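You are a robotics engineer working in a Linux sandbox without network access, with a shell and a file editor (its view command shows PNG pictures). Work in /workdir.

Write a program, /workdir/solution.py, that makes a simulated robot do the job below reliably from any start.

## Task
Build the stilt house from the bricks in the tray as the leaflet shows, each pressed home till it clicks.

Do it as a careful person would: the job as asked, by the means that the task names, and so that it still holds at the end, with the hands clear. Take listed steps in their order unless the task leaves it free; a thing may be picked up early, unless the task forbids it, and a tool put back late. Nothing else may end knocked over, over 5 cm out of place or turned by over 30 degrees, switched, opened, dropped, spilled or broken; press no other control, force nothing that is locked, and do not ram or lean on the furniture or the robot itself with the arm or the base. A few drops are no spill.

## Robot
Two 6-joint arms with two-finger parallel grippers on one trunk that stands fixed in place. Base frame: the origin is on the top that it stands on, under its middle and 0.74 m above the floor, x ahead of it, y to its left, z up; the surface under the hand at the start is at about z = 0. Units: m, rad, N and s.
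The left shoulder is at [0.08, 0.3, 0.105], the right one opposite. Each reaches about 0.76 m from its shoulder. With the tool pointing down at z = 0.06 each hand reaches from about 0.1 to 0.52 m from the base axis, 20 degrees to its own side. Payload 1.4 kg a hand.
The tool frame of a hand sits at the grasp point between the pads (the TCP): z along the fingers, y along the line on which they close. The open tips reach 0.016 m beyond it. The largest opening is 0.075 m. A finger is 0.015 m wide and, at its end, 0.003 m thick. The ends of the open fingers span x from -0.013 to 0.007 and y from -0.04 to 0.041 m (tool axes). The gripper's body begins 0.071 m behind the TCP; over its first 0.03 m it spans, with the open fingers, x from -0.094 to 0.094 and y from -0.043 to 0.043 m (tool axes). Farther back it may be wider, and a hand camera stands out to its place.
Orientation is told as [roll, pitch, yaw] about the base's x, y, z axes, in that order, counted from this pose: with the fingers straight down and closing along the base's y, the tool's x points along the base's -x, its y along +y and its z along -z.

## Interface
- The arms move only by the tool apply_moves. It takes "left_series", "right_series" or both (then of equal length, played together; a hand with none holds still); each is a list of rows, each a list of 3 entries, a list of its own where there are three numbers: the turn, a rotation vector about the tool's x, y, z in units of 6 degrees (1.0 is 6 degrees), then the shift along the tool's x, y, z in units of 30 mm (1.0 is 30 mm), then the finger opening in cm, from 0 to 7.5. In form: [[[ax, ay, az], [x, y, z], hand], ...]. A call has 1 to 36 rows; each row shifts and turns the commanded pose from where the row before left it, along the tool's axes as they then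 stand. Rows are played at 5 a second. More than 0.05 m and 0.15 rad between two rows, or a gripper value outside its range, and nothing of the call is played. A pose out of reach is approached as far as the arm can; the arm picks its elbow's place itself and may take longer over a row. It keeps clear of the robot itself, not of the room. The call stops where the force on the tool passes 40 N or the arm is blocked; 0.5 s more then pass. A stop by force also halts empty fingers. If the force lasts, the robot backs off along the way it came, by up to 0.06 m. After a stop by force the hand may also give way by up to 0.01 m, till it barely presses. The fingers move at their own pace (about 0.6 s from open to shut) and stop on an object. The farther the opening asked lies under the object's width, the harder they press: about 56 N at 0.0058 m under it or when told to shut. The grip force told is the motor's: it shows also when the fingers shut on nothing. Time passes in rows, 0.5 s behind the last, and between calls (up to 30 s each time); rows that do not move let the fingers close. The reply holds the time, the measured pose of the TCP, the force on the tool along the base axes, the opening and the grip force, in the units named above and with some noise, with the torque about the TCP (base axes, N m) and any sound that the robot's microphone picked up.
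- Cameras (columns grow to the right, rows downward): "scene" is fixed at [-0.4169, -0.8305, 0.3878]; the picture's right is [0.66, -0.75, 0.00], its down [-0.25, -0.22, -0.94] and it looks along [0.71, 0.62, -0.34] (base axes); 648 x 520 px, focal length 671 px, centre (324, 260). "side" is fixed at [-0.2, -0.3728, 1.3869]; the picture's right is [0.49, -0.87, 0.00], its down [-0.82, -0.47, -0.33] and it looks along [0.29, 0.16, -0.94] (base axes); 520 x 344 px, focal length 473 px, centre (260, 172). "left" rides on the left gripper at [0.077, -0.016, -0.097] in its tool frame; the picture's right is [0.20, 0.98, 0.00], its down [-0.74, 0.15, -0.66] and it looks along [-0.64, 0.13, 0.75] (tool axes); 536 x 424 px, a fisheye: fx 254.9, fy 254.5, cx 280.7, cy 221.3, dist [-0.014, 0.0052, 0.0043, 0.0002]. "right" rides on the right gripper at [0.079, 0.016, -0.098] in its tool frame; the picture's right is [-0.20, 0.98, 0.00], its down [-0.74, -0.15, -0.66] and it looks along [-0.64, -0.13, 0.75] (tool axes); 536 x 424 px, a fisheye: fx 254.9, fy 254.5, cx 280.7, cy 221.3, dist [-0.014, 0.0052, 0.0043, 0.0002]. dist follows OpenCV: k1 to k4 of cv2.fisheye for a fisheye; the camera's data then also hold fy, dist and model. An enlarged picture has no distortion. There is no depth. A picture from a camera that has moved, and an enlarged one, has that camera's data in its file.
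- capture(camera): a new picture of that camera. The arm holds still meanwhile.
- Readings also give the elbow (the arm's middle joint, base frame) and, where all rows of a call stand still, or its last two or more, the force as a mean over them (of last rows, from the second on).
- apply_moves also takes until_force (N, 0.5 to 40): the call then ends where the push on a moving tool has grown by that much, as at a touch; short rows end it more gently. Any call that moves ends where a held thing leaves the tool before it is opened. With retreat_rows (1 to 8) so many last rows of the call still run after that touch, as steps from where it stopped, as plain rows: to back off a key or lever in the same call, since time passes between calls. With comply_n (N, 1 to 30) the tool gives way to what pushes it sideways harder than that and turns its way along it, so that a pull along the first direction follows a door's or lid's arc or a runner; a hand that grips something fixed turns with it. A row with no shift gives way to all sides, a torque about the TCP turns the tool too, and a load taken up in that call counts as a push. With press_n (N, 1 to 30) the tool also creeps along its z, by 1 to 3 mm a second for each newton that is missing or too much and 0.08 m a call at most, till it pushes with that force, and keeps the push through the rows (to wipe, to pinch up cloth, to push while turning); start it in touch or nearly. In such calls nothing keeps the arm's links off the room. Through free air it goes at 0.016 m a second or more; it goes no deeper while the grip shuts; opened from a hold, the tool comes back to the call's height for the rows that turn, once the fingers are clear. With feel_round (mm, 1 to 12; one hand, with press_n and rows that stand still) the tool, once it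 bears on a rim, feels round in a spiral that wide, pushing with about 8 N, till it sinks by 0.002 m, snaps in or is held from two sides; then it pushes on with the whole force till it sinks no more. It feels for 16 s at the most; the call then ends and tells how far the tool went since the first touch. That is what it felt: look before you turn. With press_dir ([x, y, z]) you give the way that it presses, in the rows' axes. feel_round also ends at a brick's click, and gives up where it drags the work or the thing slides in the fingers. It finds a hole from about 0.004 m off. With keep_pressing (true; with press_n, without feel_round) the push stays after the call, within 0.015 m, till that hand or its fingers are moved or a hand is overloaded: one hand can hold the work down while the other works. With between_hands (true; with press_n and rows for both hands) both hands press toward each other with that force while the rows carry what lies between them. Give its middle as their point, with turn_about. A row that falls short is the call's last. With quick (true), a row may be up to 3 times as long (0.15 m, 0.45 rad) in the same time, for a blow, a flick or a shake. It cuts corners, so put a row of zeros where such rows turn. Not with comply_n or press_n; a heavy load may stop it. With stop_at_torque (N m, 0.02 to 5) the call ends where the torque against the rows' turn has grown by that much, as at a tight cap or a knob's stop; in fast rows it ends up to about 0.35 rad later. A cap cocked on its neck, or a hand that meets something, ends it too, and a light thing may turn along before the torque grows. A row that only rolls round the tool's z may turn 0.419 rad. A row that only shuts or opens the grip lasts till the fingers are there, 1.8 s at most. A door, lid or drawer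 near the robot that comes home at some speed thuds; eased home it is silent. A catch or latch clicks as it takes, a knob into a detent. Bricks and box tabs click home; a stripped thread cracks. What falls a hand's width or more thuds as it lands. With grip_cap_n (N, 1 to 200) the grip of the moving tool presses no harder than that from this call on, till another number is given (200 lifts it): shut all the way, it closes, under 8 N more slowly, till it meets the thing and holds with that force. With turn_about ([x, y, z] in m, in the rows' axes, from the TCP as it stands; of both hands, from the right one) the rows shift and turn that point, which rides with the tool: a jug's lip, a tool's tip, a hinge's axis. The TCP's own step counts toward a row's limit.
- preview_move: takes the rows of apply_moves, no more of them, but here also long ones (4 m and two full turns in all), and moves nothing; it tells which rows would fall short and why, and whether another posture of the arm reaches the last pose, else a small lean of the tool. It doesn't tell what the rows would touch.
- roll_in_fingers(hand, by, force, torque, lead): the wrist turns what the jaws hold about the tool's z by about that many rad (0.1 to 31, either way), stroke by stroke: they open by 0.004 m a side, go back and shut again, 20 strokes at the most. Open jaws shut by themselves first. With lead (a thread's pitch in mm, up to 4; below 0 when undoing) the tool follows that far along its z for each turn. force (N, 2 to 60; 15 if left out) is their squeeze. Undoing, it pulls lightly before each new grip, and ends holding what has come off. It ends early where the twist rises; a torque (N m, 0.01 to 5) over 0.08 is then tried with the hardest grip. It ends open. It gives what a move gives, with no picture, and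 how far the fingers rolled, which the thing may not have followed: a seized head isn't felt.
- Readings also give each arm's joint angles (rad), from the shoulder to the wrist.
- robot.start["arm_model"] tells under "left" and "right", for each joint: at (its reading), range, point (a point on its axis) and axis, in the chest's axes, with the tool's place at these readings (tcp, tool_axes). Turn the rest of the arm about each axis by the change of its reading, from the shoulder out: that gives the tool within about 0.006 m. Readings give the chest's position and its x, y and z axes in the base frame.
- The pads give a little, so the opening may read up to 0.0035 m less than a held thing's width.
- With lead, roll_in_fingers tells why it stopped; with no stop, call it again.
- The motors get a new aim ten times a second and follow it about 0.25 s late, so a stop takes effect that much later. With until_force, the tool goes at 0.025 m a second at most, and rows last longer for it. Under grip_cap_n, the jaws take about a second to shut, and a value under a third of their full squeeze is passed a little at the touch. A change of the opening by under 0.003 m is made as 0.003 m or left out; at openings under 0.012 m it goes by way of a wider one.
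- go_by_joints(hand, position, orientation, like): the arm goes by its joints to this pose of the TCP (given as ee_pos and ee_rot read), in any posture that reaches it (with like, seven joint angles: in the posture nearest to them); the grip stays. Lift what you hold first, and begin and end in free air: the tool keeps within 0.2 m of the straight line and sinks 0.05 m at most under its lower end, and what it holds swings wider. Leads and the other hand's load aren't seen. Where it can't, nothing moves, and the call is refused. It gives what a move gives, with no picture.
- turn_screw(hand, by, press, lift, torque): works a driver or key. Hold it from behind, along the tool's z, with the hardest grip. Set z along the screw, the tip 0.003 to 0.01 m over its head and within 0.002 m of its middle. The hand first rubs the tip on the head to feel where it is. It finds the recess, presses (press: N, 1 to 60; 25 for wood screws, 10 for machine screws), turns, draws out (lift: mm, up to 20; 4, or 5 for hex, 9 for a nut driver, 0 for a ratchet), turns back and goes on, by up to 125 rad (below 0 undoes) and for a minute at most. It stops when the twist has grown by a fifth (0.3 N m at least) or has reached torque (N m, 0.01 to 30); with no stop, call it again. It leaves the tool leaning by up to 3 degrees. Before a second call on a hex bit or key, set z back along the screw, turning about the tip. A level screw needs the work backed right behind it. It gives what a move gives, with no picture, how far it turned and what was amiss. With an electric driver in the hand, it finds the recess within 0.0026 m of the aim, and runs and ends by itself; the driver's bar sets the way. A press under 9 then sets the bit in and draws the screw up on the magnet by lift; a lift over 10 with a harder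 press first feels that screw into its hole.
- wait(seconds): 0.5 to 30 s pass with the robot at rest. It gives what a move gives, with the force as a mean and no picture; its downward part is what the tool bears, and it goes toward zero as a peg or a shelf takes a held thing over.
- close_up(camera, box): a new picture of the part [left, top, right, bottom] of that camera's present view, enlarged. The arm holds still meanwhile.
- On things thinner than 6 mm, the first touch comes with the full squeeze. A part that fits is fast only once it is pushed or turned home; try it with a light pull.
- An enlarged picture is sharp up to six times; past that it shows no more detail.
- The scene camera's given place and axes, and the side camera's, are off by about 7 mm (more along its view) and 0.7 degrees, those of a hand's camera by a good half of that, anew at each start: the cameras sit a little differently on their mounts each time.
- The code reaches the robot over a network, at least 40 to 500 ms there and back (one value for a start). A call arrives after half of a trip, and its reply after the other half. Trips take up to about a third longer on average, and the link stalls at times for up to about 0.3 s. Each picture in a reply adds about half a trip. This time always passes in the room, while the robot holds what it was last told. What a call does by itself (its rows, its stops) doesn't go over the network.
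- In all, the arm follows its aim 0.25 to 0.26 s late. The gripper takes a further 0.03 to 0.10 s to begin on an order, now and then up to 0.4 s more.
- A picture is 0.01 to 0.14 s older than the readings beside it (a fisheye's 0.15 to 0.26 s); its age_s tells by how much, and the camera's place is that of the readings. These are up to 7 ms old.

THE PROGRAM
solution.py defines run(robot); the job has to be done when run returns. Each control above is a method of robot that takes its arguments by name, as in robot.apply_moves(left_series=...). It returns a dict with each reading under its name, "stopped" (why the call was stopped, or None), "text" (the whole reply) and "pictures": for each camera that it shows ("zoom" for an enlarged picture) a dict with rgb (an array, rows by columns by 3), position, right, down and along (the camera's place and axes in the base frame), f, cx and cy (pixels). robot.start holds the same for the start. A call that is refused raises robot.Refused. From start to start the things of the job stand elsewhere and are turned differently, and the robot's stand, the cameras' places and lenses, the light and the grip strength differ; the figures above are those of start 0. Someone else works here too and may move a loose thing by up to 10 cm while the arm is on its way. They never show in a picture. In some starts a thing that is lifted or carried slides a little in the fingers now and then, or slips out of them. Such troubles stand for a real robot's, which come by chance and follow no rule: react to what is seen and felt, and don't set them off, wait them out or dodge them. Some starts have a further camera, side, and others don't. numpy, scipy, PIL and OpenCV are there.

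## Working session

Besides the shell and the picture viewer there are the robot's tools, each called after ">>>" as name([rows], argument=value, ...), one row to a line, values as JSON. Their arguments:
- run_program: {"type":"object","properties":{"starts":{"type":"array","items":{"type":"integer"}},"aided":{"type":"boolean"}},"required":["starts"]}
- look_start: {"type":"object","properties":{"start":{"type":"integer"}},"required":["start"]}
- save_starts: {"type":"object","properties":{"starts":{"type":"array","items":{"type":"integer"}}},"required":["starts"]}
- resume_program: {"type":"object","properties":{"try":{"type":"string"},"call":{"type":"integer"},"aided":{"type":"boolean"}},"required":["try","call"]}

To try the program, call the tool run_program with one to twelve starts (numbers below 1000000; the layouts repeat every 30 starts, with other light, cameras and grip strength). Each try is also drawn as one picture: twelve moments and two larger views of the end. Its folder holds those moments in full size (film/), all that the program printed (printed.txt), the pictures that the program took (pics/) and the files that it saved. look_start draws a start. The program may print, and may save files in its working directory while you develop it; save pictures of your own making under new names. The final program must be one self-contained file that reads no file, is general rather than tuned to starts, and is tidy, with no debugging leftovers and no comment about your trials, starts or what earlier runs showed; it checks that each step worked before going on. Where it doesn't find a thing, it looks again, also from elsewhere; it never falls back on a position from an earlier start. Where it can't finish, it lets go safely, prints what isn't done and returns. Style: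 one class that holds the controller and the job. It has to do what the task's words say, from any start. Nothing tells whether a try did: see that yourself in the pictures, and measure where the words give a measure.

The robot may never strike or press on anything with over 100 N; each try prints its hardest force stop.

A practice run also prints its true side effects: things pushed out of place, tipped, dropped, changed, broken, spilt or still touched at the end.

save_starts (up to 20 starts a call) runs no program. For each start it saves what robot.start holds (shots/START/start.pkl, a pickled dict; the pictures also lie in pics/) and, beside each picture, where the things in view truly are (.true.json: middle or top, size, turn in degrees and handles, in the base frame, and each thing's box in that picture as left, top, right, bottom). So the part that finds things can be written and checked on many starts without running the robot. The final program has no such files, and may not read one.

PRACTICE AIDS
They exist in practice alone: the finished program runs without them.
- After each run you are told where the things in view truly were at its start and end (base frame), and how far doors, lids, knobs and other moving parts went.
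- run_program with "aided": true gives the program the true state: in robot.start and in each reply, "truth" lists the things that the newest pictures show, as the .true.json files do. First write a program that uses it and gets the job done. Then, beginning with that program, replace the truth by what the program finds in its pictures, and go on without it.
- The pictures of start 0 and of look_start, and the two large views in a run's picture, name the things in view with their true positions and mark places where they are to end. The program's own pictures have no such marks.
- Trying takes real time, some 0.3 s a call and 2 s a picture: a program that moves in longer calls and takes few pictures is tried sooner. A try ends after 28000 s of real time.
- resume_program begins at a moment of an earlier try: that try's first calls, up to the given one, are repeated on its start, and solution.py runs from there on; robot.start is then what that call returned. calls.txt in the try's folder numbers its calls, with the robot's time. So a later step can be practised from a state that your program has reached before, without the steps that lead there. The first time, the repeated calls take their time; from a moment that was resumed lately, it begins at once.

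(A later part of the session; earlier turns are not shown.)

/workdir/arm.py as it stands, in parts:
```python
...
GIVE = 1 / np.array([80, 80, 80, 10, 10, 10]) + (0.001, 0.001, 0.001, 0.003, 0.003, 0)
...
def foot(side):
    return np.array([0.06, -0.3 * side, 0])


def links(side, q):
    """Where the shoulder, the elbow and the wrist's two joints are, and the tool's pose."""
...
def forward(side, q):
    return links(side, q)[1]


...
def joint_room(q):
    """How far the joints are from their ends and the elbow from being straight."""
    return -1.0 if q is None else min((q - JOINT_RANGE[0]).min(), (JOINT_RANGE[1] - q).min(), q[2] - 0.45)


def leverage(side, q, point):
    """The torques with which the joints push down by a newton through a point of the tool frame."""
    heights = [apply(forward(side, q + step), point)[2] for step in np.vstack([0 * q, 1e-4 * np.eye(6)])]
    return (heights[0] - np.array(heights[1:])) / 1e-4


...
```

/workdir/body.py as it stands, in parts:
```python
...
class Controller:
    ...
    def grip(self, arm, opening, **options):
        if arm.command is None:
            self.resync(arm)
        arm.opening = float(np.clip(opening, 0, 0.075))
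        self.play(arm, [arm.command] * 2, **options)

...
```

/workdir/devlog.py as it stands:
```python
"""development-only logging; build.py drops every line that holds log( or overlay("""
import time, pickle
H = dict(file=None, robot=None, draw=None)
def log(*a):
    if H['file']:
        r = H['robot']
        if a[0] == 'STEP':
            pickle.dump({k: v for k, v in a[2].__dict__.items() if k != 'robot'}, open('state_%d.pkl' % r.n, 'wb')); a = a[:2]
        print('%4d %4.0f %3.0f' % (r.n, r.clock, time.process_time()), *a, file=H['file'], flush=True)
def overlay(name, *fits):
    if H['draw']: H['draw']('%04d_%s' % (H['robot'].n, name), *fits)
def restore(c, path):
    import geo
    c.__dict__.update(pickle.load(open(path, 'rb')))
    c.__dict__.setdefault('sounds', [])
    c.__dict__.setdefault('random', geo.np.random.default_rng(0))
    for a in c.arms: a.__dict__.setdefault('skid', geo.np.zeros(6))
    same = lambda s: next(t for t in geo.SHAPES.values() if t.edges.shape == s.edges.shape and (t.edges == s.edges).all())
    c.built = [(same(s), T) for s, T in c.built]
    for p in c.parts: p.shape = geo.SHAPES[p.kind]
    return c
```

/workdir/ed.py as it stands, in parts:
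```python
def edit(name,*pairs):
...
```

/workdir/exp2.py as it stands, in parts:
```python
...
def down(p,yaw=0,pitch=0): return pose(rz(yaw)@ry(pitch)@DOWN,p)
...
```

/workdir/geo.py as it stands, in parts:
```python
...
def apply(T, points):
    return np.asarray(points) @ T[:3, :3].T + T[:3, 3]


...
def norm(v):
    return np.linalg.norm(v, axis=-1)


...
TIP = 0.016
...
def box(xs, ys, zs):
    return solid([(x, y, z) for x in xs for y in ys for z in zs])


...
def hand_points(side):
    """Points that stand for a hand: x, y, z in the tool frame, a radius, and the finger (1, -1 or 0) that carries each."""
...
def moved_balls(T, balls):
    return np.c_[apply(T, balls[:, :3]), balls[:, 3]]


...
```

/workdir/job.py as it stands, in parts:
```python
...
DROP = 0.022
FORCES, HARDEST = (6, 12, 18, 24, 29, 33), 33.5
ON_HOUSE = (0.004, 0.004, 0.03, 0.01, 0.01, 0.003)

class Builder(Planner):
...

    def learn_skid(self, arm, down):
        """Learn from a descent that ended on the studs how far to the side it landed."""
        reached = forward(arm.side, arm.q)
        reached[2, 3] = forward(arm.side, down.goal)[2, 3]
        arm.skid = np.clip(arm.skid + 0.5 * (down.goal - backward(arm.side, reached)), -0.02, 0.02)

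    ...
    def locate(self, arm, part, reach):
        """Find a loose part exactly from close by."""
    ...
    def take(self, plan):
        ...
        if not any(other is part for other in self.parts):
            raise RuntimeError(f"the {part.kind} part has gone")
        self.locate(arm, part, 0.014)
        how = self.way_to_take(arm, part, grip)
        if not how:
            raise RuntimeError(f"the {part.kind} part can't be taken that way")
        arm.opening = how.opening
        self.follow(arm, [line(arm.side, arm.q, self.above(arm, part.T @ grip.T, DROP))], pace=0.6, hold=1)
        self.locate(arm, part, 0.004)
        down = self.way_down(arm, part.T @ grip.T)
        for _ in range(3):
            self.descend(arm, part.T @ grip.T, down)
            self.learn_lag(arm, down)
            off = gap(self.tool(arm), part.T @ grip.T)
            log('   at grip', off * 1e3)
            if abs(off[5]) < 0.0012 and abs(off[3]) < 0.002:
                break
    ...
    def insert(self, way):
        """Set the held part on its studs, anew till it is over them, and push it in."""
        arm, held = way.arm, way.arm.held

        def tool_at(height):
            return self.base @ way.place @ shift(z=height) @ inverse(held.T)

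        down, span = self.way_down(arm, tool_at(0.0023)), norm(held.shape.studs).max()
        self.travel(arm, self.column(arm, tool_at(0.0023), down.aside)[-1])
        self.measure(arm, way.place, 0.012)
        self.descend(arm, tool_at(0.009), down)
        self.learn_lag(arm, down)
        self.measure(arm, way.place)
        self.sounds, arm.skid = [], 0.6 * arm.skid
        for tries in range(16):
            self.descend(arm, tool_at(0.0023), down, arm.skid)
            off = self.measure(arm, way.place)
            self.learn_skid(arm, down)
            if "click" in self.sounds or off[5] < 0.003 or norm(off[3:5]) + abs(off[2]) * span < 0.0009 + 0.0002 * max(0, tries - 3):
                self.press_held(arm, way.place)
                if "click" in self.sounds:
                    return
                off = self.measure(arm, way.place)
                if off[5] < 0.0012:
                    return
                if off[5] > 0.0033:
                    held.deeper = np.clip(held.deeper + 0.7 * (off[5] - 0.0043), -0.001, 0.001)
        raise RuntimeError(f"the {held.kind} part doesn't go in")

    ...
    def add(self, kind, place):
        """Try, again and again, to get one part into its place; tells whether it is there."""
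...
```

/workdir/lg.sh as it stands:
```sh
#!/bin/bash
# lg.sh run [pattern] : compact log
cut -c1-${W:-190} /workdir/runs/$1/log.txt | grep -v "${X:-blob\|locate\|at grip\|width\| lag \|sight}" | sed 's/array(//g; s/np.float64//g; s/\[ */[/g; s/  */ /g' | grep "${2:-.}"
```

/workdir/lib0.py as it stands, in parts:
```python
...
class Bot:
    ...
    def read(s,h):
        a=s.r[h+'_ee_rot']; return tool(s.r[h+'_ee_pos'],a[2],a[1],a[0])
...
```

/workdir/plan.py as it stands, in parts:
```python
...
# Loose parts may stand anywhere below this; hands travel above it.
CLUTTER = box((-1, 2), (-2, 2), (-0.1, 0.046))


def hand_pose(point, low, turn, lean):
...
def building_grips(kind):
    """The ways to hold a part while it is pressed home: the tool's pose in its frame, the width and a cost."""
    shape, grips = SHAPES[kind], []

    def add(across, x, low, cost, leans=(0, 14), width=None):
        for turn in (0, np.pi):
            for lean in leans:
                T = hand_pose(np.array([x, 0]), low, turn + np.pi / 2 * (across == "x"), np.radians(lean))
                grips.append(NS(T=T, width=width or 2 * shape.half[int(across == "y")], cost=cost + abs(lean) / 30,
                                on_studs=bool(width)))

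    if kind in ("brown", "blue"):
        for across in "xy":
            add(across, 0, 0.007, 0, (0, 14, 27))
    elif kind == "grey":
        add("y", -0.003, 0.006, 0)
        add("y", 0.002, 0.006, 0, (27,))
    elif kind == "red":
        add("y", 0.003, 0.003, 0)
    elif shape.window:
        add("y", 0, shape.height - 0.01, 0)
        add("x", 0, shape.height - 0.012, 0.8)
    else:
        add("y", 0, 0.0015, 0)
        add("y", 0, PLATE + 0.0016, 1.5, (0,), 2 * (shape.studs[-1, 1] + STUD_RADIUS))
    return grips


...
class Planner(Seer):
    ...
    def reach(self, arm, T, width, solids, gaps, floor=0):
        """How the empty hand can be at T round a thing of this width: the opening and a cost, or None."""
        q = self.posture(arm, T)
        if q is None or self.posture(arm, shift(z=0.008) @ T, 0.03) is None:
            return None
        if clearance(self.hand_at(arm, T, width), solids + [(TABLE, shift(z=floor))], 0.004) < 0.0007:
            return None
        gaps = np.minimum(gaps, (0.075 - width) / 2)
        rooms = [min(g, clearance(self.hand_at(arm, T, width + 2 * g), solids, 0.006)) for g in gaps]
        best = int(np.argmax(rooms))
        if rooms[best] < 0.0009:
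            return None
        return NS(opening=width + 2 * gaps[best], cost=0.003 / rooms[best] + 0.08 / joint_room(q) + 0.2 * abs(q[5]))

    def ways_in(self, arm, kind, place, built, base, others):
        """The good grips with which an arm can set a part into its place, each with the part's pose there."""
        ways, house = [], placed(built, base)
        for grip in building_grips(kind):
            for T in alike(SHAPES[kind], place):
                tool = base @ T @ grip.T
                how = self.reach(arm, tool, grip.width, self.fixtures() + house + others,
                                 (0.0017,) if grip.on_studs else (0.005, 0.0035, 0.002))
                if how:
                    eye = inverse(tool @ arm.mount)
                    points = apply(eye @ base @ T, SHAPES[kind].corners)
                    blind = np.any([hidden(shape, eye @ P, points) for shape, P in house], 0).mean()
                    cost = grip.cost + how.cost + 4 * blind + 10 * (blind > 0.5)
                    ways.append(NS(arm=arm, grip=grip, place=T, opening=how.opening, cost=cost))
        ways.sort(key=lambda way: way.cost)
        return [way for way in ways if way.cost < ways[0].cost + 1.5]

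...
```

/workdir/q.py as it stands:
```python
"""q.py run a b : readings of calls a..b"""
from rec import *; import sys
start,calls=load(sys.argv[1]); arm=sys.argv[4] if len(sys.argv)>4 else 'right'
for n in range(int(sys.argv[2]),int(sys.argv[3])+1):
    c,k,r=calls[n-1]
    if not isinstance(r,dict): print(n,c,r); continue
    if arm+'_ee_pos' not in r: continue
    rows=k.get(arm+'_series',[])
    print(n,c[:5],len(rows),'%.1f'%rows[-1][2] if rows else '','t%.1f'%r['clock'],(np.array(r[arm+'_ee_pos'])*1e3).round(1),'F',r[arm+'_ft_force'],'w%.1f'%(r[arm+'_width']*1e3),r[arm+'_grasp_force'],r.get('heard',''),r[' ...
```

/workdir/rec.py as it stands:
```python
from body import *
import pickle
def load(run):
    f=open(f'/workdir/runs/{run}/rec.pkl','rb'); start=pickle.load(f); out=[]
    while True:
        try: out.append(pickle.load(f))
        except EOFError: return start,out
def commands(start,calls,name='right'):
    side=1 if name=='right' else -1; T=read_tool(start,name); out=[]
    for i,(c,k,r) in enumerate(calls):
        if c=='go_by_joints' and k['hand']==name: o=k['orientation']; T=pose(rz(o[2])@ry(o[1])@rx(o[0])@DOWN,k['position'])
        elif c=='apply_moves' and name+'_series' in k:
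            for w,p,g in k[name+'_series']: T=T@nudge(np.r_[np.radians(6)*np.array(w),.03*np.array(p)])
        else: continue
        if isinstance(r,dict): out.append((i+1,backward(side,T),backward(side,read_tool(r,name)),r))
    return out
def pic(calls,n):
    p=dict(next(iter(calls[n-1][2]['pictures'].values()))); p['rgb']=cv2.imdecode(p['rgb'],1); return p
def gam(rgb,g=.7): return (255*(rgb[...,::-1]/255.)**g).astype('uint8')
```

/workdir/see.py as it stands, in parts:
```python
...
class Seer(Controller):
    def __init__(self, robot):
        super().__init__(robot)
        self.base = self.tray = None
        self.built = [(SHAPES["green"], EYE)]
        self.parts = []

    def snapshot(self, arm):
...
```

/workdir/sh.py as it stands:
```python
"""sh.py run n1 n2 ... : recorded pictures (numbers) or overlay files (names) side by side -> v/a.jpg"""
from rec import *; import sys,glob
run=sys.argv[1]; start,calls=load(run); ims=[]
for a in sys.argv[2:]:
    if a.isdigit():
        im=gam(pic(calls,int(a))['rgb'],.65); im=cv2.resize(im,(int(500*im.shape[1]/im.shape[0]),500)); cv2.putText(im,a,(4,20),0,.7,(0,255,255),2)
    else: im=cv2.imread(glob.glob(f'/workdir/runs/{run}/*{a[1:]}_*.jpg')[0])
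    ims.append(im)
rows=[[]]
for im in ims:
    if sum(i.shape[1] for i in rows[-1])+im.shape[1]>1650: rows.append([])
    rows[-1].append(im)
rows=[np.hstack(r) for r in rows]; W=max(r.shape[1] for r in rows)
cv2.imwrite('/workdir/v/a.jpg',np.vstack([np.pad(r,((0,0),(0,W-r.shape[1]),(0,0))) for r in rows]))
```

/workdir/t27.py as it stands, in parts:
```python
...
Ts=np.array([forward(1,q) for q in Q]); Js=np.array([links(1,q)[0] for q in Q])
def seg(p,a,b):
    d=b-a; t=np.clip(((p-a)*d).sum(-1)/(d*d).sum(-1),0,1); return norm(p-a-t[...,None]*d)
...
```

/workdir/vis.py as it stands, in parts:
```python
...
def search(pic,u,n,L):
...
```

```bash
cd /workdir && python3 - <<'E'
exec(open('t27.py').read().split("grid=")[0])
hp=hand_points(1); balls=hp[:,:4]+np.outer(hp[:,4],(0,.02,0,0))
fe=[]
for T,J in zip(Ts,Js):
    B=moved_balls(T,balls); p,r=B[:,:3],B[:,3]
    fe.append([ (seg(p,F,F+(0,0,.06))-r).min(), (seg(p,J[0],J[1])-r).min(), (seg(p,np.zeros(3),np.array([0,0,.3]))-r).min(), (seg(p,J[1],J[2])-r)[:-3].min(), seg(J[2:],np.zeros(3),np.array([0,0,.3])).min(),p[:,2].min()])
fe=np.array(fe)
for i,n in enumerate(['foot','upper','pole','fore','wristpole','z']): print(n,np.percentile(fe[y==0,i],[0,.5,1,2,5,10]))
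for th in ((.05,.035,.04),(.06,.04,.045),(.065,.045,.05),(.07,.05,.055),(.08,.055,.06)):
    pred=(fe[:,:3]<th).any(1); print(th,'miss',((~pred)&(y==1)).sum(),'false',(pred&(y==0)).sum())
bad=(y==1)&~(fe[:,:3]<(.07,.05,.055)).any(1)
for i in np.flatnonzero(bad)[:25]: print(S[i],Q[i],fe[i],Ts[i,:3,3])
for q in ([0.4,-0.4,2.61,0.59,1.48,-0.12],[0.41,-0.34,2.61,0.63,1.65,0.1],[0.4,-0.43,2.55,0.55,1.47,-0.12]):
    J,T=links(1,np.array(q)); B=moved_balls(T,balls); p,r=B[:,:3],B[:,3]; print((seg(p,F,F+(0,0,.06))-r).min(), (seg(p,J[0],J[1])-r).min())
E
```

```text
foot [0.061 0.067 0.071 0.075 0.088 0.102]
upper [0.025 0.03  0.034 0.041 0.05  0.064]
pole [-0.005  0.027  0.032  0.043  0.066  0.101]
fore [0.09  0.095 0.097 0.1   0.104 0.109]
wristpole [0.064 0.089 0.106 0.123 0.157 0.187]
z [-0.043 -0.039 -0.038 -0.035 -0.031 -0.019]
(0.05, 0.035, 0.04) miss 93 false 23
(0.06, 0.04, 0.045) miss 77 false 30
(0.065, 0.045, 0.05) miss 52 false 51
(0.07, 0.05, 0.055) miss 41 false 68
(0.08, 0.055, 0.06) miss 22 false 96
1 [ 1.422 -0.678  2.68   0.756  1.135  0.407] [0.091 0.067 0.071 0.118 0.189 0.02 ] [-0.003 -0.143  0.046]
1 [ 0.842 -0.784  2.589  1.124  1.582  1.714] [0.088 0.054 0.106 0.129 0.258 0.039] [ 0.124 -0.166  0.059]
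1 [-0.957  0.014  2.252  1.3    1.547  0.369] [0.094 0.071 0.354 0.116 0.515 0.037] [ 0.142 -0.382  0.056]
1 [ 1.022 -1.129  2.461  1.276  1.869  1.404] [0.098 0.051 0.149 0.138 0.276 0.093] [ 0.131 -0.198  0.119]
1 [ 2.137 -0.597  2.757  0.868  2.114 -0.576] [0.073 0.057 0.1   0.116 0.201 0.004] [ 0.099 -0.163  0.03 ]
1 [ 0.994 -1.12   2.893  0.63   1.461  0.937] [0.095 0.051 0.142 0.125 0.253 0.011] [ 0.11  -0.125  0.038]
1 [ 0.517 -0.933  2.648  1.     1.507  1.047] [0.084 0.055 0.149 0.126 0.29  0.036] [ 0.155 -0.19   0.061]
1 [-1.11  -0.339  2.591  0.775  1.126 -0.998] [ 0.093  0.084  0.396  0.138  0.463 -0.015] [ 0.167 -0.43   0.005]
1 [-0.978 -0.319  2.5    1.063  1.73   0.545] [0.087 0.057 0.322 0.131 0.462 0.008] [ 0.118 -0.393  0.028]
1 [-1.539 -0.114  2.41   1.317  1.395  1.021] [0.082 0.063 0.379 0.119 0.484 0.031] [ 0.129 -0.386  0.054]
1 [ 1.047 -0.484  2.795  0.762  1.816 -0.988] [ 0.073  0.062  0.182  0.121  0.228 -0.031] [ 0.181 -0.243 -0.01 ]
1 [ 1.503 -0.236  2.643  0.407  1.714  0.96 ] [ 0.16   0.131  0.061  0.133  0.132 -0.04 ] [ 0.063 -0.078 -0.019]
1 [-1.457  0.044  2.37   1.229  1.398 -1.819] [ 0.103  0.091  0.408  0.134  0.509 -0.02 ] [ 0.062 -0.432  0.006]
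1 [ 2.301 -0.222  2.593  0.536  1.892 -1.175] [ 0.161  0.135  0.056  0.117  0.171 -0.012] [-0.012 -0.083  0.011]
1 [ 1.411 -0.163  2.626  0.924  1.506 -1.131] [ 0.072  0.072  0.115  0.131  0.153 -0.04 ] [ 0.105 -0.205 -0.018]
1 [-1.426 -0.718  2.194  1.502  1.473 -0.747] [0.098 0.058 0.294 0.108 0.4   0.124] [ 0.06  -0.393  0.142]
1 [-0.924 -0.305  2.496  1.093  1.741  1.085] [0.087 0.065 0.362 0.134 0.46  0.003] [ 0.14  -0.39   0.024]
1 [ 1.151 -0.516  2.789  0.773  1.926 -1.127] [ 0.084  0.062  0.171  0.116  0.218 -0.017] [ 0.195 -0.232  0.005]
1 [-1.572 -0.116  2.426  1.106  1.424  1.275] [0.116 0.094 0.418 0.123 0.494 0.005] [ 0.126 -0.436  0.026]
1 [ 0.81  -0.094  2.579  1.047  1.717  1.701] [ 0.078  0.072  0.117  0.133  0.251 -0.042] [ 0.118 -0.211 -0.018]
1 [-0.825 -0.394  2.76   0.25   1.365 -0.275] [ 0.073  0.084  0.37   0.129  0.425 -0.03 ] [ 0.223 -0.444 -0.012]
1 [ 1.699 -0.375  2.676  0.973  1.984 -0.979] [0.077 0.063 0.124 0.114 0.161 0.006] [ 0.147 -0.194  0.025]
1 [-0.449  0.044  2.391  1.323  1.968  1.566] [ 0.07   0.066  0.339  0.139  0.45  -0.005] [ 0.135 -0.363  0.022]
1 [-1.875 -0.505  2.562  1.079  1.402  0.826] [0.08  0.053 0.376 0.123 0.431 0.023] [ 0.085 -0.421  0.042]
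1 [ 1.356 -0.078  2.488  1.149  1.46  -1.406] [ 0.078  0.069  0.113  0.132  0.142 -0.018] [ 0.106 -0.205  0.006]
0.05657102317416674 0.04124372071011816
0.05484797867301599 0.04166475247356805
0.08195335675032325 0.06031806010198574
```

```bash
cd /workdir && W=150 ./lg.sh 017_start104 | awk '$1>=496 && $1<=640' | cut -d' ' -f2,5- | head -70
```

```text
496 inspect 0.54 0.47 [0.02 -2.72 4.38 0.01 -0.17 -0.03] house [1.83 0.25 0.89 0.53]
496 SET yellow ['click'] -2.5540464750145597e-05
496 STEP 10
496 PLAN yellow ('yellow', 'left', [363.76, 92.81]), [430.26, 172.76]), (1.6), 'lean 0')
510 held 0.48 [42.49 -9.91 -2.9 0.29 0.23 -0.26]
514 PLAN yellow ('yellow', 'right', 'direct', [363.76, 92.81]), (2.4), 'lean 14')
528 measure 0.57 0.56 off [-8.52 -19.33 -0.55 1.81 -9.99 49.64] slid [-3.39 0.09 0.04 -1.53] house [2.44 -1.31 0.74 0.83]
531 measure 0.55 0.53 off [-3.63 -6.69 -3.71 3.37 -2.83 13.56] slid [2.23 0.47 0.19 -2.1 ] house [1.73 -0.14 -0.78 -1.48]
534 measure 0.56 0.52 off [0.59 -5.99 -0.53 2.44 -1.92 5.73] slid [1.03 0.45 0.17 -2.12] house [0.56 -0.24 0.04 0.76]
537 measure 0.57 0.53 off [3.87 -1.29 -0.2 0.78 -1.01 6.54] slid [2.03 0.51 0.17 -2.18] house [0.43 -0.06 -0.1 0.23]
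540 measure 0.55 0.52 off [-1.72 -5.31 -4.23 1.2 -0.87 6.93] slid [1.08 0.43 0.19 -2.09] house [-0.86 0.18 0.23 -0.31]
543 measure 0.55 0.53 off [-0.5 -0.36 -1.08 0.22 -0.63 6.34] slid [1.98 0.56 0.2 -2.24] house [1.84 -0.01 -0.09 -0.02]
544 push 6 None [-1.2, -0.6, 9.6] [0.11, -0.09, -0.01] tilt [1.78 7.9 1.15 1.35 -0.49 -3.08]
545 measure 0.57 0.51 off [-0.15 6.79 -1.7 -1.53 -0.54 3.9 ] slid [0.54 0.46 0.11 -2.06] house [-0.24 0.09 -0.28 -0.56]
546 push 12 None [-2.1, -0.9, 16.2] [0.16, -0.34, 0.0] tilt [2.18 10.77 3.15 2.09 -0.7 -2.57]
547 measure 0.57 0.51 off [-0.96 7.63 -1.94 -1.5 -0.58 3.82] slid [-0.9 0.43 0.09 -2.01] house [-1.33 0.32 -0.72 -0.67]
548 push 0 None [1.5, -0.4, 1.6] [-0.01, -0.03, 0.0] tilt [0.39 3.91 3. 0.74 -0.87 -3.84]
549 measure 0.57 0.52 off [0.06 5.16 -1.81 -1.55 -0.56 3.9 ] slid [-1.19 0.48 0.11 -2.11] house [-2.01 0.27 0.29 0.51]
552 measure 0.60 0.51 off [-6.09 1.66 -2.96 -0.49 0.16 7.71] slid [-0.3 0.43 0.12 -1.99] house [1.82 -0.38 -0.49 -0.31]
553 push 6 None [-1.7, -0.1, 8.6] [0.09, -0.21, -0.01] tilt [5.47 11.37 3.54 1.93 -0.34 -3.31]
554 measure 0.52 0.48 off [-6. 10.52 -3.27 -2.4 -0.01 3.98] slid [-1.53 0.35 0.04 -1.87] house [-3.97 0.88 -0.31 -0.72]
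555 push 12 None [-3.1, 0.1, 14.2] [0.13, -0.33, 0.04] tilt [5.3 15.25 3.64 2.7 -0.99 -2.82]
556 measure 0.54 0.47 off [-4.83 11.69 -1.5 -2.5 0.05 4.05] slid [-1.67 0.38 0.06 -1.89] house [-0.23 0.43 -0.39 -0.56]
557 push 0 None [1.4, 1.1, 2.1] [-0.04, -0.01, -0.09] tilt [4.36 7.48 2.49 1.04 -0.24 -3.78]
558 measure 0.53 0.49 off [-4.22 8.51 -1.61 -2.38 0.04 4.03] slid [-2.64 0.38 0.08 -1.92] house [-2.93 0.66 0.49 0.41]
561 measure 0.58 0.52 off [0.78 -4.92 -0.35 -0.26 -0.58 8.51] slid [-1.85 0.45 0.13 -2.02] house [2.04 -0.7 -0.15 -0.41]
562 push 6 None [-1.3, -0.9, 7.8] [0.09, -0.14, 0.01] tilt [-2.48 11.37 0.46 2.44 -0.59 -3.04]
563 measure 0.56 0.50 off [3.42 9.71 -1.03 -2.83 -0.16 4.13] slid [-4.36 0.41 0.06 -1.91] house [0.5 0.36 -0.49 -0.62]
564 push 12 None [-1.0, -1.8, 14.9] [0.15, -0.3, -0.02] tilt [-3.57 15.21 0.56 3.03 -0.15 -2.69]
565 measure 0.56 0.50 off [4.25 10.59 -0.89 -2.86 -0.13 4.14] slid [-4.95 0.42 0.03 -1.93] house [0.17 0.2 -0.59 -0.69]
566 push 0 None [0.2, 0.0, 0.8] [-0.02, -0.01, -0.03] tilt [-4.66 8.28 3.31 1.76 -1.11 -3.89]
567 measure 0.55 0.51 off [5.19 7.78 -0.6 -2.71 -0.13 4.02] slid [-5.17 0.36 0.04 -1.82] house [-1.42 0.71 0.29 0.33]
570 measure 0.58 0.53 off [0.62 1.81 -3.15 0.08 -0.61 8.57] slid [-4.45 0.5 0.19 -2.02] house [1.09 -0.56 -0.33 -0.47]
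571 push 6 None [0.3, -0.2, 8.3] [0.07, -0.15, 0.02] tilt [-2.79 13.52 4.61 0.98 -0.68 -3.4 ]
572 measure 0.54 0.52 off [2.5 10.79 -4.4 -1.56 -0.38 4.25] slid [-6.33 0.37 0.09 -1.84] house [-0.43 0.54 -0.39 -0.33]
573 push 12 None [-0.7, -0.2, 15.1] [0.17, -0.28, -0.01] tilt [-1.4 17.52 2.75 1.65 -0.39 -2.66]
574 measure 0.58 0.51 off [3.15 11.77 -4.98 -1.66 -0.33 4.31] slid [-6.79 0.42 0.11 -1.91] house [2.16 -0.37 -0.68 -0.53]
575 push 0 None [0.8, -0.3, 1.3] [0.0, 0.0, -0.01] tilt [-3.67 10.58 4.53 0.09 -0.44 -3.98]
576 measure 0.55 0.52 off [4.07 9.39 -3.88 -1.6 -0.29 4.27] slid [-7.13 0.43 0.12 -1.93] house [0.42 -0.06 0.32 0.57]
579 measure 0.53 0.52 off [0.2 -1.82 -2.31 0.39 -0.03 8.35] slid [-8.2 0.53 0.19 -2.09] house [0.1 0.08 -0.09 -0.55]
580 push 6 None [1.1, 0.2, 10.6] [0.1, -0.18, 0.02] tilt [-3.85 11.52 2.21 0.9 -0.01 -3.2 ]
581 measure 0.57 0.51 off [4.79 9.1 -2.76 -1.19 0.17 4.2 ] slid [-6.78 0.42 0.07 -1.86] house [1.04 -0.04 -0.62 -0.19]
582 push 12 None [-0.5, -1.3, 14.1] [0.21, -0.25, 0.01] tilt [0.01 15.56 2.28 1.45 -0.12 -2.65]
583 measure 0.55 0.50 off [2.62 10.28 -3.25 -1.21 0.13 4.19] slid [-7.03 0.42 0.09 -1.87] house [1.16 0.27 -0.78 -0.82]
584 push 0 None [-0.3, -0.2, 0.2] [0.03, 0.01, 0.03] tilt [-2.26 8.61 4.06 0.14 -0.09 -4.23]
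585 measure 0.55 0.51 off [4.38 7.85 -2.85 -1.1 0.14 4.15] slid [-7.98 0.39 0.06 -1.82] house [0.73 0.08 0.18 0.6 ]
588 measure 0.58 0.52 off [1.38 1.36 -1.34 0.55 0.25 7.79] slid [-7.94 0.46 0.17 -1.91] house [-0.52 -0.2 -0.29 -0.64]
589 push 6 None [-1.1, 0.4, 8.6] [0.09, -0.13, -0.03] tilt [-1.54 15.4 3.51 1.27 -0.73 -3.32]
590 measure 0.54 0.51 off [3.04 12.01 -2.62 -1.61 0.11 4.25] slid [-7.04 0.35 0.06 -1.75] house [-0.62 0.51 -0.6 -0.44]
591 push 12 None [0.0, 1.3, 14.8] [0.14, -0.24, -0.01] tilt [-1.58 16.36 3.54 1.8 -0.83 -2.84]
592 measure 0.53 0.50 off [2.44 12.67 -2.74 -1.62 0.11 4.22] slid [-7.97 0.34 0.07 -1.74] house [0.16 0.47 -0.53 -0.44]
593 push 0 None [1.4, 0.6, 1.7] [-0.04, 0.07, -0.03] tilt [-2.61 11.51 2.43 0.28 0.02 -3.86]
594 measure 0.54 0.51 off [4.85 10.5 -2.35 -1.67 0.2 4.3 ] slid [-8.64 0.4 0.08 -1.87] house [0.28 0.23 0.16 0.57]
597 measure 0.56 0.51 off [0.19 2.31 -1.94 0.21 0.14 7.93] slid [-7.34 0.49 0.17 -1.95] house [-0.53 0.03 -0.03 -0.57]
598 push 6 None [-0.5, -0.6, 8.2] [0.06, -0.14, -0.01] tilt [-0.38 14.35 3.79 1.88 -0.36 -3.47]
599 measure 0.52 0.50 off [1.37 11.35 -2.99 -2.19 0.13 4.16] slid [-8.42 0.36 0.04 -1.74] house [-0.74 0.69 -0.59 -0.31]
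600 push 12 None [-0.9, 0.1, 13.3] [0.11, -0.3, -0.04] tilt [1.49 18.31 3.87 2.48 -0.4 -3.03]
601 measure 0.54 0.50 off [1.76 12.07 -2.94 -2.29 0.18 4.24] slid [-9.07 0.44 0.06 -1.84] house [-0.16 0.08 -0.67 -0.31]
602 push 0 None [0.9, -0.4, -0.4] [-0.03, -0.01, -0.01] tilt [-0.74 11.49 1.77 0.97 0.24 -4.14]
603 measure 0.58 0.51 off [3.6 10.22 -2.68 -2.22 0.22 4.18] slid [-10.06 0.42 0.06 -1.79] house [1.53 -0.26 0.4 0.53]
606 measure 0.57 0.51 off [-1.12 -1.29 -0.68 0.79 0.17 9.08] slid [-8.81 0.49 0.2 -1.96] house [-2.9 -0.02 -0.3 -0.55]
607 push 6 None [-0.4, 1.0, 9.1] [0.04, -0.14, 0.01] tilt [-0.46 13.57 2.55 0.82 -0.37 -3.05]
608 measure 0.51 0.51 off [0.59 9.6 -3.63 -1.1 0.13 4.04] slid [-9.29 0.31 0.07 -1.61] house [2.04 0.73 -0.7 -0.31]
609 push 12 None [0.9, -0.4, 15.0] [0.15, -0.3, -0.02] tilt [-0.76 14.56 1.61 1.38 -0.55 -2.69]
610 measure 0.58 0.50 off [1.4 10.26 -2.87 -1.4 0.26 4.31] slid [-9.99 0.51 0.13 -1.94] house [-0.66 0.08 -0.53 -0.37]
611 push 0 None [0.8, 1.3, 0.8] [-0.01, 0.06, 0.02] tilt [-0.75 7.79 0.46 0.2 0.09 -3.99]
612 measure 0.57 0.51 off [3.13 8.1 -2.82 -1.29 0.28 4.26] slid [-10.61 0.47 0.08 -1.94] house [3.5 0.01 0.16 0.64]
615 measure 0.56 0.52 off [0.63 1.42 -0.27 0.83 0.12 8.75] slid [-10.15 0.66 0.25 -2.23] house [-2.03 0.14 -0.04 -0.53]
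616 push 6 None [0.1, 0.0, 8.6] [0.09, -0.11, -0.02] tilt [-1.43 15.71 2.36 1.76 -0.07 -3.42]
617 measure 0.52 0.50 off [4.38 12.31 -0.71 -1.85 0.2 4.11] slid [-12.52 0.39 0.02 -1.65] house [0.13 0.59 -0.63 -0.54]
```

```bash
cd /workdir && python3 - <<'E'
from rec import *
np.set_printoptions(precision=1,suppress=True,linewidth=200)
start,calls=load('017_start104')
for n,cmd,q,r in commands(start,calls):
    if 526<=n<=562: print(n,len(calls[n-1][1].get('right_series',[])),'cmd-q',(cmd-q)*1e3,'z %.1f'%(r['right_ee_pos'][2]*1e3),r['right_ft_force'], q if n==530 else '')
E
python3 sh.py 017_start104 543 545
```

```text
526 6 cmd-q [ -0.8  -9.5 -39.   18.    5.6  -4.5] z 101.5 [0.6, 0.1, -1.9] 
527 17 cmd-q [  2.9  -7.1   3.9 -12.9 -12.9  11.9] z 129.7 [4.0, 0.7, 2.3] 
529 3 cmd-q [ -2.3  23.8   7.6 -17.4 -11.5  -4.8] z 116.6 [-0.9, 0.9, 1.6] 
530 7 cmd-q [ 9.2 24.1  1.4 -7.8 13.2 15.2] z 93.0 [-0.2, -1.1, 1.3] [ 0.3  0.1  1.8  0.9  1.5 -0.2]
532 3 cmd-q [ -0.   -6.1 -26.2  15.2 -11.6  -9.4] z 100.6 [-0.2, 1.0, -1.9] 
533 7 cmd-q [ 10.7  26.9   7.6 -14.9  13.   17.2] z 84.9 [0.5, -0.5, 1.7] 
535 3 cmd-q [  1.2  -6.5 -19.4  11.2 -11.3  -9.7] z 103.0 [-0.5, 1.6, -2.1] 
536 7 cmd-q [ 13.6  23.   11.5 -19.4  16.4  18.2] z 85.5 [0.1, -0.2, 1.4] 
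538 3 cmd-q [ -1.2  -7.5 -11.6   5.2 -12.1 -10.9] z 104.9 [-0.4, 1.4, -1.5] 
539 7 cmd-q [ 13.9  25.3  10.2 -15.5  15.7  15.5] z 86.1 [0.0, -1.2, 2.1] 
541 3 cmd-q [ -1.7  23.4 -22.7  13.1 -10.6  -8.8] z 100.2 [-3.6, -0.3, -2.2] 
542 7 cmd-q [ 14.3  21.6  12.4 -19.   17.3  19.2] z 85.3 [0.1, -1.5, 2.0] 
544 4 cmd-q [ 4.2 51.1 23.5 -1.   3.4  2.8] z 82.5 [-1.2, -0.6, 9.6] 
546 4 cmd-q [ 4.9 74.  43.6 13.2  9.6  0.2] z 81.8 [-2.1, -0.9, 16.2] 
548 4 cmd-q [  6.6  10.7   0.8 -16.2  -0.7   4.6] z 83.4 [1.5, -0.4, 1.6] 
550 3 cmd-q [ -4.8  -5.6 -17.    9.  -17.2 -11.4] z 104.3 [0.1, 0.2, -2.0] 
551 7 cmd-q [  8.2  24.5  12.6 -23.1   8.3  14. ] z 86.6 [0.4, -0.7, 1.6] 
553 4 cmd-q [ 2.2 51.1 23.9 -3.9 -1.1 -1.5] z 82.7 [-1.7, -0.1, 8.6] 
555 4 cmd-q [ 4.2 72.8 45.4  8.9  6.  -0.9] z 82.0 [-3.1, 0.1, 14.2] 
557 4 cmd-q [  2.2  10.    1.2 -18.3  -6.5   1. ] z 83.4 [1.4, 1.1, 2.1] 
559 3 cmd-q [ -1.5  -9.8 -11.7   5.1 -14.9  -6.5] z 104.4 [-0.7, 0.9, -2.9] 
560 7 cmd-q [ 10.5  29.6   9.9 -21.3  13.2  19.1] z 87.4 [0.5, -1.1, 1.5] 
562 4 cmd-q [ 6.9 50.6 23.  -4.7  7.5  6.5] z 82.2 [-1.3, -0.9, 7.8] 
```

View /workdir/v/a.jpg

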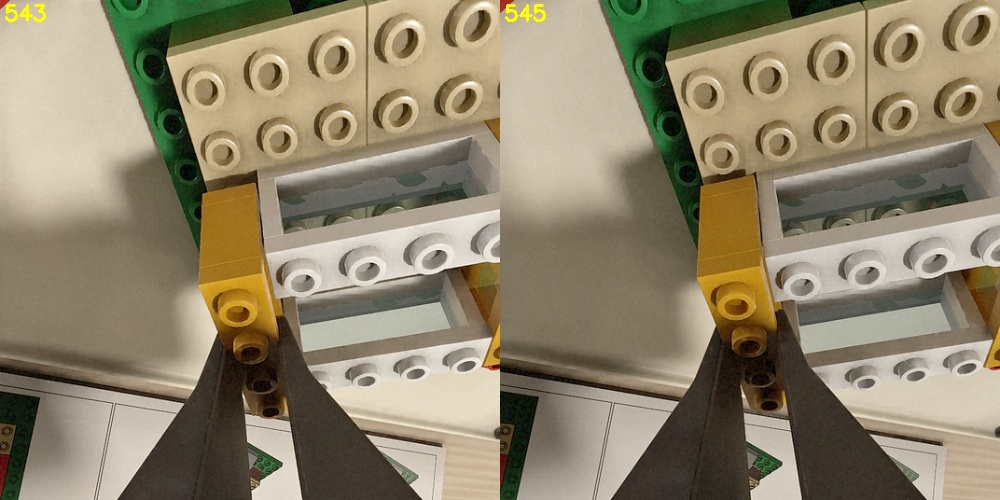

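```bash
cd /workdir && W=130 ./lg.sh 017_start101 | awk '$1>=236 && $1<=290' | cut -d' ' -f2,5- | head -40; X=blob W=170 ./lg.sh 017_start105 | awk '$1>=270 && $1<=352' | cut -d' ' -f2,5- | head -50; tail -5 runs/017_start101/log.txt | cut -c1-200; tail -5 runs/017_start103/log.txt | cut -c1-200
```

```text
251 measure 0.43 0.57 off [7.39 -0.85 -1.02 1.12 -13.82 54.09] slid [-4.53 6.25 -0.21 -3.31] house [1.99 -0.
254 measure 0.50 0.52 off [12.29 -4.39 -5.38 3.55 4.18 10.46] slid [-5.49 5.88 -0.4 -2.75] house [2.44 0.7 -1.
257 measure 0.51 0.50 off [-9.59 -4.64 0.04 1.01 1.15 3.64] slid [-10.23 5.93 -0.36 -2.92] house [0.26 -0.1 
260 measure 0.50 0.51 off [5.61 -2.73 -2.81 1.74 1.97 3.68] slid [-9.89 5.91 -0.38 -2.85] house [-0.05 0.25 0.
263 measure 0.52 0.51 off [1.72 -0.11 -0.88 1.12 0.57 3.47] slid [-7.32 5.84 -0.36 -2.73] house [-0.14 0.15 -0.
266 measure 0.52 0.50 off [1.16 -3.26 -4.89 0.67 -0.32 3.67] slid [-8.5 5.88 -0.35 -2.82] house [-0.05 -0.18 -0.
267 push 6 None [-1.6, -1.6, 9.9] [0.01, 0.1, 0.01] tilt [-3.5 -5.41 3.52 0.43 0.47 -1.37]
268 measure 0.49 0.50 off [1.54 -1.83 -4.38 0.71 -0.28 3.58] slid [-8.75 5.83 -0.38 -2.77] house [-0.54 -0.22 -0.
269 push 12 None [-1.6, -1.0, 14.8] [-0.01, -0.06, -0.05] tilt [-7.18 -3.25 4.48 0.32 1.2 -0.2 ]
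270 measure 0.51 0.50 off [0.46 -0.09 -3.96 0.69 -0.32 3.69] slid [-9.13 5.89 -0.37 -2.85] house [-0.7 -0.13 -0.
271 push 0 None [-0.4, -0.1, 2.9] [0.02, -0.01, 0.01] tilt [0.59 -1.62 4.3 0.61 -0.82 -2.98]
272 measure 0.52 0.51 off [-0.48 -3.19 -4.89 0.65 -0.34 3.7 ] slid [-8.06 5.92 -0.34 -2.85] house [-0.87 0.16 0.
275 measure 0.49 0.51 off [4.22 -6.42 -6.49 1.63 -0.07 4.91] slid [-8.97 5.95 -0.35 -2.9 ] house [0.56 -0.06 -0.
278 measure 0.50 0.49 off [-1.59 -0.68 -7.2 0.27 0.11 3.68] slid [-8.65 5.94 -0.34 -2.93] house [3.06 0.11 0.32 
279 push 6 None [-0.3, -1.2, 8.1] [-0.09, 0.15, -0.02] tilt [-7.09 -1.18 7.26 0.09 0.75 -0.91]
280 measure 0.50 0.50 off [-1.87 1.57 -6.89 0.3 0.17 2.75] slid [-8.02 5.86 -0.36 -2.76] house [-0.78 -0.15 -0.
281 push 12 click [-0.5, -1.3, 12.8] [-0.03, 0.05, 0.01] tilt [-11.03 -1.11 5.32 -0.29 1.77 2.79]
282 push 0 None [0.0, -0.5, 0.1] [0.07, 0.06, 0.01] tilt [-4.19 1.54 5.11 0.28 0.05 -0.22]
285 inspect 0.14 0.16 [-2.22 2.09 0.9 1.49 0.78 3.86] house [-5.23 -8.54 -9.09 5.66]
285 SET brown ['click'] 1.0
285 STEP 5
285 PLAN beige ('beige', 'right', 'direct', [347.89, -436.97]), (1.7), 'lean 0')
270 inspect 0.59 0.54 [-7.37 1.17 -0.6 -0.13 -0.15 0.13] house [2.13 -0.57 -1.19 0.77]
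270 SET brown ['click'] 0.0001275561005801614
270 STEP 5
270 PLAN beige ('beige', 'right', 'direct', [362.49, -459.72]), (1.6), 'lean 0')
275 locate 0.53 [-0.21 -0.14 -8.66 -2.45 0.51 -1.46]
277 locate 0.51 [-0.92 -1.2 -1.07 0.92 -0. -0.07]
279 at grip [1.51 3.79 1.73 -0.42 -0.23 1.07]
280 width 46.6 of 47.6 53.6
283 measure 0.52 0.51 off [-10.27 1.12 -3.83 3.88 -6.48 30.52] slid [-6.03 0.09 -0.07 -0.33] house [2.2 -0.99 0.13 -0.83]
286 measure 0.52 0.50 off [2.77 2.71 3.44 0.24 -1.58 9.07] slid [-5.26 0.04 -0.05 -0.26] house [-5.42 0.97 0.12 -0.28]
289 measure 0.52 0.50 off [0.8 -2. -0.74 0.35 -0.25 4.56] slid [-6.89 0.05 -0.05 -0.3 ] house [1.9 0.32 0.05 -0.14]
290 push 6 None [0.5, 0.2, 12.1] [0.06, 0.08, -0.01] tilt [2.8 1.32 -0.23 0.14 0.47 -3.07]
291 measure 0.52 0.50 off [1.12 -2.36 -1.03 0.28 -0.23 3.96] slid [-5.95 0.03 -0.05 -0.22] house [-0.15 -0.18 -0.1 0.33]
292 push 12 None [0.2, 0.8, 17.5] [0.14, -0.02, 0.01] tilt [4.61 1.25 1.77 -0.04 0.33 -2.66]
293 measure 0.53 0.49 off [1.5 -2.33 -1.32 0.27 -0.26 3.67] slid [-6.23 0.04 -0.08 -0.29] house [-0.17 0.35 0.14 0.03]
294 push 18 click [-2.2, 0.1, 23.7] [0.31, -0.27, -0.01] tilt [4.91 3.13 -0.22 -0.15 0.17 0.49]
295 push 0 None [1.1, 1.2, 0.3] [-0.12, 0.02, 0.02] tilt [1.02 3.34 0.78 0.25 0.12 0.15]
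298 inspect 0.53 0.51 [2.71 -0.53 -0.81 0.1 -0.05 0.27] house [-0.45 0.28 -0.68 1.21]
298 SET beige ['click'] 0.0002661201358698413
298 STEP 6
298 PLAN beige ('beige', 'right', [248.74, 20.59]), [336.51, 124.73]), (3.5), 'lean 15')
302 locate 0.50 [1.37 -0.15 11.61 -11.82 -0.09 3.34]
304 lost 0.15
304 TROUBLE the beige part isn't where it was None None
308 house 0.55 [1.55 -1.37 -1.32 0.88 0.03 -1.01]
314 PLAN beige ('beige', 'right', [248.74, 20.59]), [331.96, 125.69]), (3.6), 'lean 15')
317 locate 0.54 [0.62 -0.37 1.35 -7.59 -2.69 1.61]
319 lost 0.18
319 TROUBLE the beige part isn't where it was None None
323 house 0.56 [1.46 -0.84 -0.49 0.01 0.21 0.17]
328 PLAN beige ('beige', 'right', [248.74, 20.59]), [331.88, 125.57]), (3.5), 'lean 15')
331 locate 0.53 [0.44 -0.41 2.33 -8.17 -2.68 1.49]
333 lost 0.15
333 TROUBLE the beige part isn't where it was None None
337 house 0.55 [1.52 -1.02 0.78 0.14 -0.32 -0.08]
342 PLAN beige ('beige', 'right', [248.74, 20.59]), [332.44, 125.51]), (3.6), 'lean 15')
345 locate 0.54 [0.28 -0.33 1.59 -5.9 -2.35 1.31]
347 locate 0.47 [1.19 0.06 -2.86 5.93 2.18 0.16]
349 at grip [9.41 -8.39 -6.04 -1.69 -1.99 -0.09]
350 width 46.6 of 47.6 53.2
    for step in [self.recover] * 2 * self.holds(arm) + [self.park]:
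                ~~~~~~~~~~~~~~~~~~~^~~~~~~~~~~~~~~~~
TypeError: can't multiply sequence by non-int of type 'numpy.bool'

 571  852 122 END
    for step in [self.recover] * 2 * self.holds(arm) + [self.park]:
                ~~~~~~~~~~~~~~~~~~~^~~~~~~~~~~~~~~~~
TypeError: can't multiply sequence by non-int of type 'numpy.bool'

 536  731  92 END
```

```bash
cd /workdir && grep -h TROUBLE runs/01[4-7]*/log.txt | cut -c15-120 | sort | uniq -c | sort -rn | head -20; for s in 100 101 102 103 104 105; do echo == $s; python3 - <<E
import re
last=None
for l in open('runs/017_start$s/log.txt'):
    if 'PLAN' in l: last=l.split()[4]; first=True
    m=re.search(r'slid \[([^\]]*)\]',l)
    if m:
        v=[float(x) for x in m.group(1).split()]
        if first: print(last,[round(x) for x in v],end='; ')
        first=False
print()
E
done
```

```text
     18 TROUBLE the house isn't where it was None None
     16 TROUBLE the right arm was stopped None None
      7 TROUBLE there is no room to set a part down None None
      6 TROUBLE the brown part has gone None None
      5 TROUBLE the beige part isn't where it was None None
      4 TROUBLE there is no free way None
      2 TROUBLE the brown part has gone None
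      2 TROUBLE the beige part isn't between the fingers None None
      2 TROUBLE the beige part isn't between the fingers None
      2 TROUBLE it found no way there; nothing moved None None
      1 TROUBLE the right arm was stopped stopped in row 8 (right hand): the held thing left the tool; the command
      1 TROUBLE the house isn't where it was None
      1 TROUBLE the brown part has gone None thud
      1 TROUBLE the beige part has gone None None
== 100
brown [-14, 1, 0, -2]; brown [-1, -1, 0, -1]; brown [11, 3, 0, -1]; brown [10, 1, 0, -2]; beige [-8, 0, 0, -1]; beige [1, 1, 0, 0]; white [-3, -2, 0, 0]; white [-15, -1, 0, 1]; yellow [2, 1, 0, -2]; yellow [-17, 0, 0, 0]; red [26, -2, 0, -1]; red [-4, -1, 0, -1]; black [-22, 0, 0, 0]; grey [39, 0, 0, -2]; blue [13, 0, 0, -1]; 
== 101
brown [-22, 1, 0, -1]; brown [-29, 1, 0, 0]; brown [-23, 1, 0, 1]; brown [-5, 6, 0, -3]; 
== 102
brown [-18, 2, -1, -1]; brown [-16, 2, -1, -1]; brown [-11, -1, 0, -1]; 
== 103
brown [-10, 0, -1, -1]; 
== 104
brown [-13, 2, 0, -1]; brown [-16, 1, 0, 0]; brown [-16, 1, 0, -1]; brown [11, 1, 0, -1]; beige [-1, 0, 0, 0]; beige [8, 2, 0, 0]; white [-2, 1, 0, 0]; white [-7, -1, 0, 0]; yellow [-2, 1, 0, -1]; yellow [-3, 0, 0, -2]; red [-6, -1, 0, -1]; red [-12, 1, 0, -1]; black [-14, 1, 0, -1]; grey [13, 0, 0, -1]; grey [38, 0, 0, -1]; grey [38, 0, 0, -2]; grey [40, 0, 0, -2]; 
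== 105
brown [-11, 1, 0, -1]; brown [-15, 0, 0, -2]; brown [-12, 1, 0, -1]; brown [-10, 1, 0, -1]; beige [-6, 0, 0, 0]; beige [-6, 1, 0, -1]; white [-1, -1, 0, 1]; white [-20, 0, 0, 1]; yellow [0, 1, 0, -3]; yellow [-14, -1, 0, 0]; red [-3, -1, 0, 0]; red [0, 0, 0, 0]; black [-19, 0, -1, -1]; grey [35, 0, 0, -1]; grey [40, 1, 0, -1]; grey [50, 1, 0, -2]; grey [37, 0, 0, -1]; grey [44, 1, 0, -2]; grey [39, 0, 0, -1]; grey [32, 0, 0, 0]; grey [34, 0, 0, 0]; grey [34, 0, 0, -1]; grey [22, 0, -1, -1]; grey [23, 1, 0, 0]; 
```

```bash
cd /workdir
python3 - <<'E'
from ed import edit
edit('arm.py',
('def leverage(', '''def own_room(side, q):
    """How far the gripper and its camera are from where the robot stops them short of itself."""
    joints, tool = links(side, q)
    balls = apply(tool, [(-0.037, 0, -0.045), (0.084, 0.018 * side, -0.108)])
    rooms = []
    for start, run, radius in ((foot(side), (0, 0, 0.05), 0.077), (joints[0], joints[1] - joints[0], 0.04), ((-0.017, 0, 0), (0, 0, 0.1), 0.054)):
        along = np.clip((balls - start) @ run / np.dot(run, run), 0, 1)
        rooms.append(norm(balls - start - np.outer(along, run)) - radius - (0.07, 0.016))
    return np.min(rooms)


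def leverage('''))
edit('plan.py',
('add(across, 0, 0.007, 0, (0, 14, 27))','add(across, 0, 0.0095, 0, (0, 14, 27))'),
('''        add("y", -0.003, 0.006, 0)
        add("y", 0.002, 0.006, 0, (27,))''','''        add("y", -0.004, 0.0085, 0)
        add("y", 0.001, 0.0085, 0, (27,))'''),
('''        return NS(opening=width + 2 * gaps[best], cost=0.003 / rooms[best] + 0.08 / joint_room(q) + 0.2 * abs(q[5]))''',
'''        cost = 0.003 / rooms[best] + 0.08 / joint_room(q) + 0.2 * abs(q[5]) + 100 * max(0, 0.015 - own_room(arm.side, q))
        return NS(q=q, opening=width + 2 * gaps[best], cost=cost + self.doubt * self.random.random())'''),
('''                    cost = grip.cost + how.cost + 4 * blind + 10 * (blind > 0.5)
''','''                    pushing = how.q + HARDEST * leverage(arm.side, how.q, (0, 0, TIP)) * GIVE
                    tight = 150 * max(0, 0.015 - own_room(arm.side, pushing)) + 40 * max(0, 0.03 - joint_room(pushing))
                    cost = grip.cost + how.cost + 4 * blind + 10 * (blind > 0.5) + tight
'''),
('''CLUTTER = box((-1, 2), (-2, 2), (-0.1, 0.046))
''','''CLUTTER = box((-1, 2), (-2, 2), (-0.1, 0.046))
FORCES, HARDEST = (6, 12, 18, 24, 29, 33), 33.5
'''))
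edit('see.py',('''        self.parts = []
''','''        self.parts, self.doubt = [], 0
'''))
edit('job.py',
('''FORCES, HARDEST = (6, 12, 18, 24, 29, 33), 33.5
''',''),
('''    def learn_skid(self, arm, down):
        """Learn from a descent that ended on the studs how far to the side it landed."""''','''    def learn_skid(self, arm, down, air):
        """Learn from a descent to the studs how far to the side it landed, with so much air left under the part."""'''),
("reached[2, 3] = forward(arm.side, down.goal)[2, 3]","reached[2, 3] = forward(arm.side, down.goal)[2, 3] + air"),
("self.locate(arm, part, 0.004)","self.locate(arm, part, 0.01)"),
('''            self.learn_skid(arm, down)
            if "click" in self.sounds or off[5] < 0.003 or norm(off[3:5]) + abs(off[2]) * span < 0.0009 + 0.0002 * max(0, tries - 3):''',
'''            self.learn_skid(arm, down, off[5] - 0.003 if off[5] > 0.005 else 0)
            miss = norm(off[3:5]) + abs(off[2]) * span + 0.5 * max(0, off[5] - 0.005)
            if "click" in self.sounds or off[5] < 0.003 or miss < 0.0009 + 0.0002 * max(0, tries - 3):'''),
)
edit('devlog.py',("    c.__dict__.setdefault('sounds', [])\n","    c.__dict__.setdefault('sounds', []); c.__dict__.setdefault('doubt', 0)\n"))
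E
cat t18.py
```

```text
from plan import *; from lay import layout; from dbg import truth_pose
import pickle,time,sys
np.set_printoptions(precision=2,suppress=True,linewidth=200)
def world(n,C=Planner):
    c=C(NS(start=pickle.load(open(f'shots/{n}/start.pkl','rb')))); L=layout(n)
    for t in L:
        k=t['name'].split()[0]
        if k=='green': c.base=truth_pose(t)
        else:
            S=SHAPES[k]; T=truth_pose(t)
            if t['tilt']>5: T=pose(rz(np.radians(t['yaw'])),(*t['centre'][:2],0))@S.rests[2]
            c.parts.append(NS(kind=k,shape=S,T=T,score=1))
    P=np.vstack([apply(T,s.corners) for s,T in c.loose()+c.house() if T[2,3]>.002 and T[2,2]>.9]); Q=np.vstack([apply(T,s.corners) for s,T in c.loose() if T[2,3]<.002]+[np.array([[9,9,9.]])])
    a=np.radians(45 if n==24 else 0); R=rz(a); l=P@R; q=Q@R; best=None
    for x in np.arange(l[:,0].max()-TRAY_HALF[0]+.003,l[:,0].min()+TRAY_HALF[0],.002):
        for y in np.arange(l[:,1].max()-TRAY_HALF[1]+.003,l[:,1].min()+TRAY_HALF[1],.002):
            m=min((TRAY_HALF-np.abs(l[:,:2]-(x,y))).min(),(np.abs(q[:,:2]-(x,y))-TRAY_HALF).max(1).min())
            if best is None or m>best[0]: best=(m,x,y)
    c.tray=pose(R)@shift(*best[1:]); c.margin=best[0]; return c
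if __name__=='__main__':
  for n in map(int,sys.argv[1:]):
    c=world(n); t=time.process_time(); c.choose_front(); out=[]
    for kind,place in HOUSE:
        for _ in range(6):
            m=c.plan_step(kind,place) or c.plan_clearing(kind,place)
            if not m: out.append(kind.upper()+'!'); break
            if m.way: out.append('%s%s %.1f'%(kind[:3],'L'*(m.arm is c.left),m.cost)); c.parts=[p for p in c.parts if p is not m.part]; break
            out.append(m.arm.name[0].upper()+('' if m.part.kind==kind else '('+m.part.kind+')')+('>' if upright(m.part.T) else '^%.2f'%m.spot[2,2])); m.part.T=settled(m.part.shape,m.spot)
        c.built.append((SHAPES[kind],place))
    print(n,'%.0fs m%.0f f%.0f'%(time.process_time()-t,c.margin*1e3,np.degrees(heading(c.base))),' '.join(out),flush=True)
```

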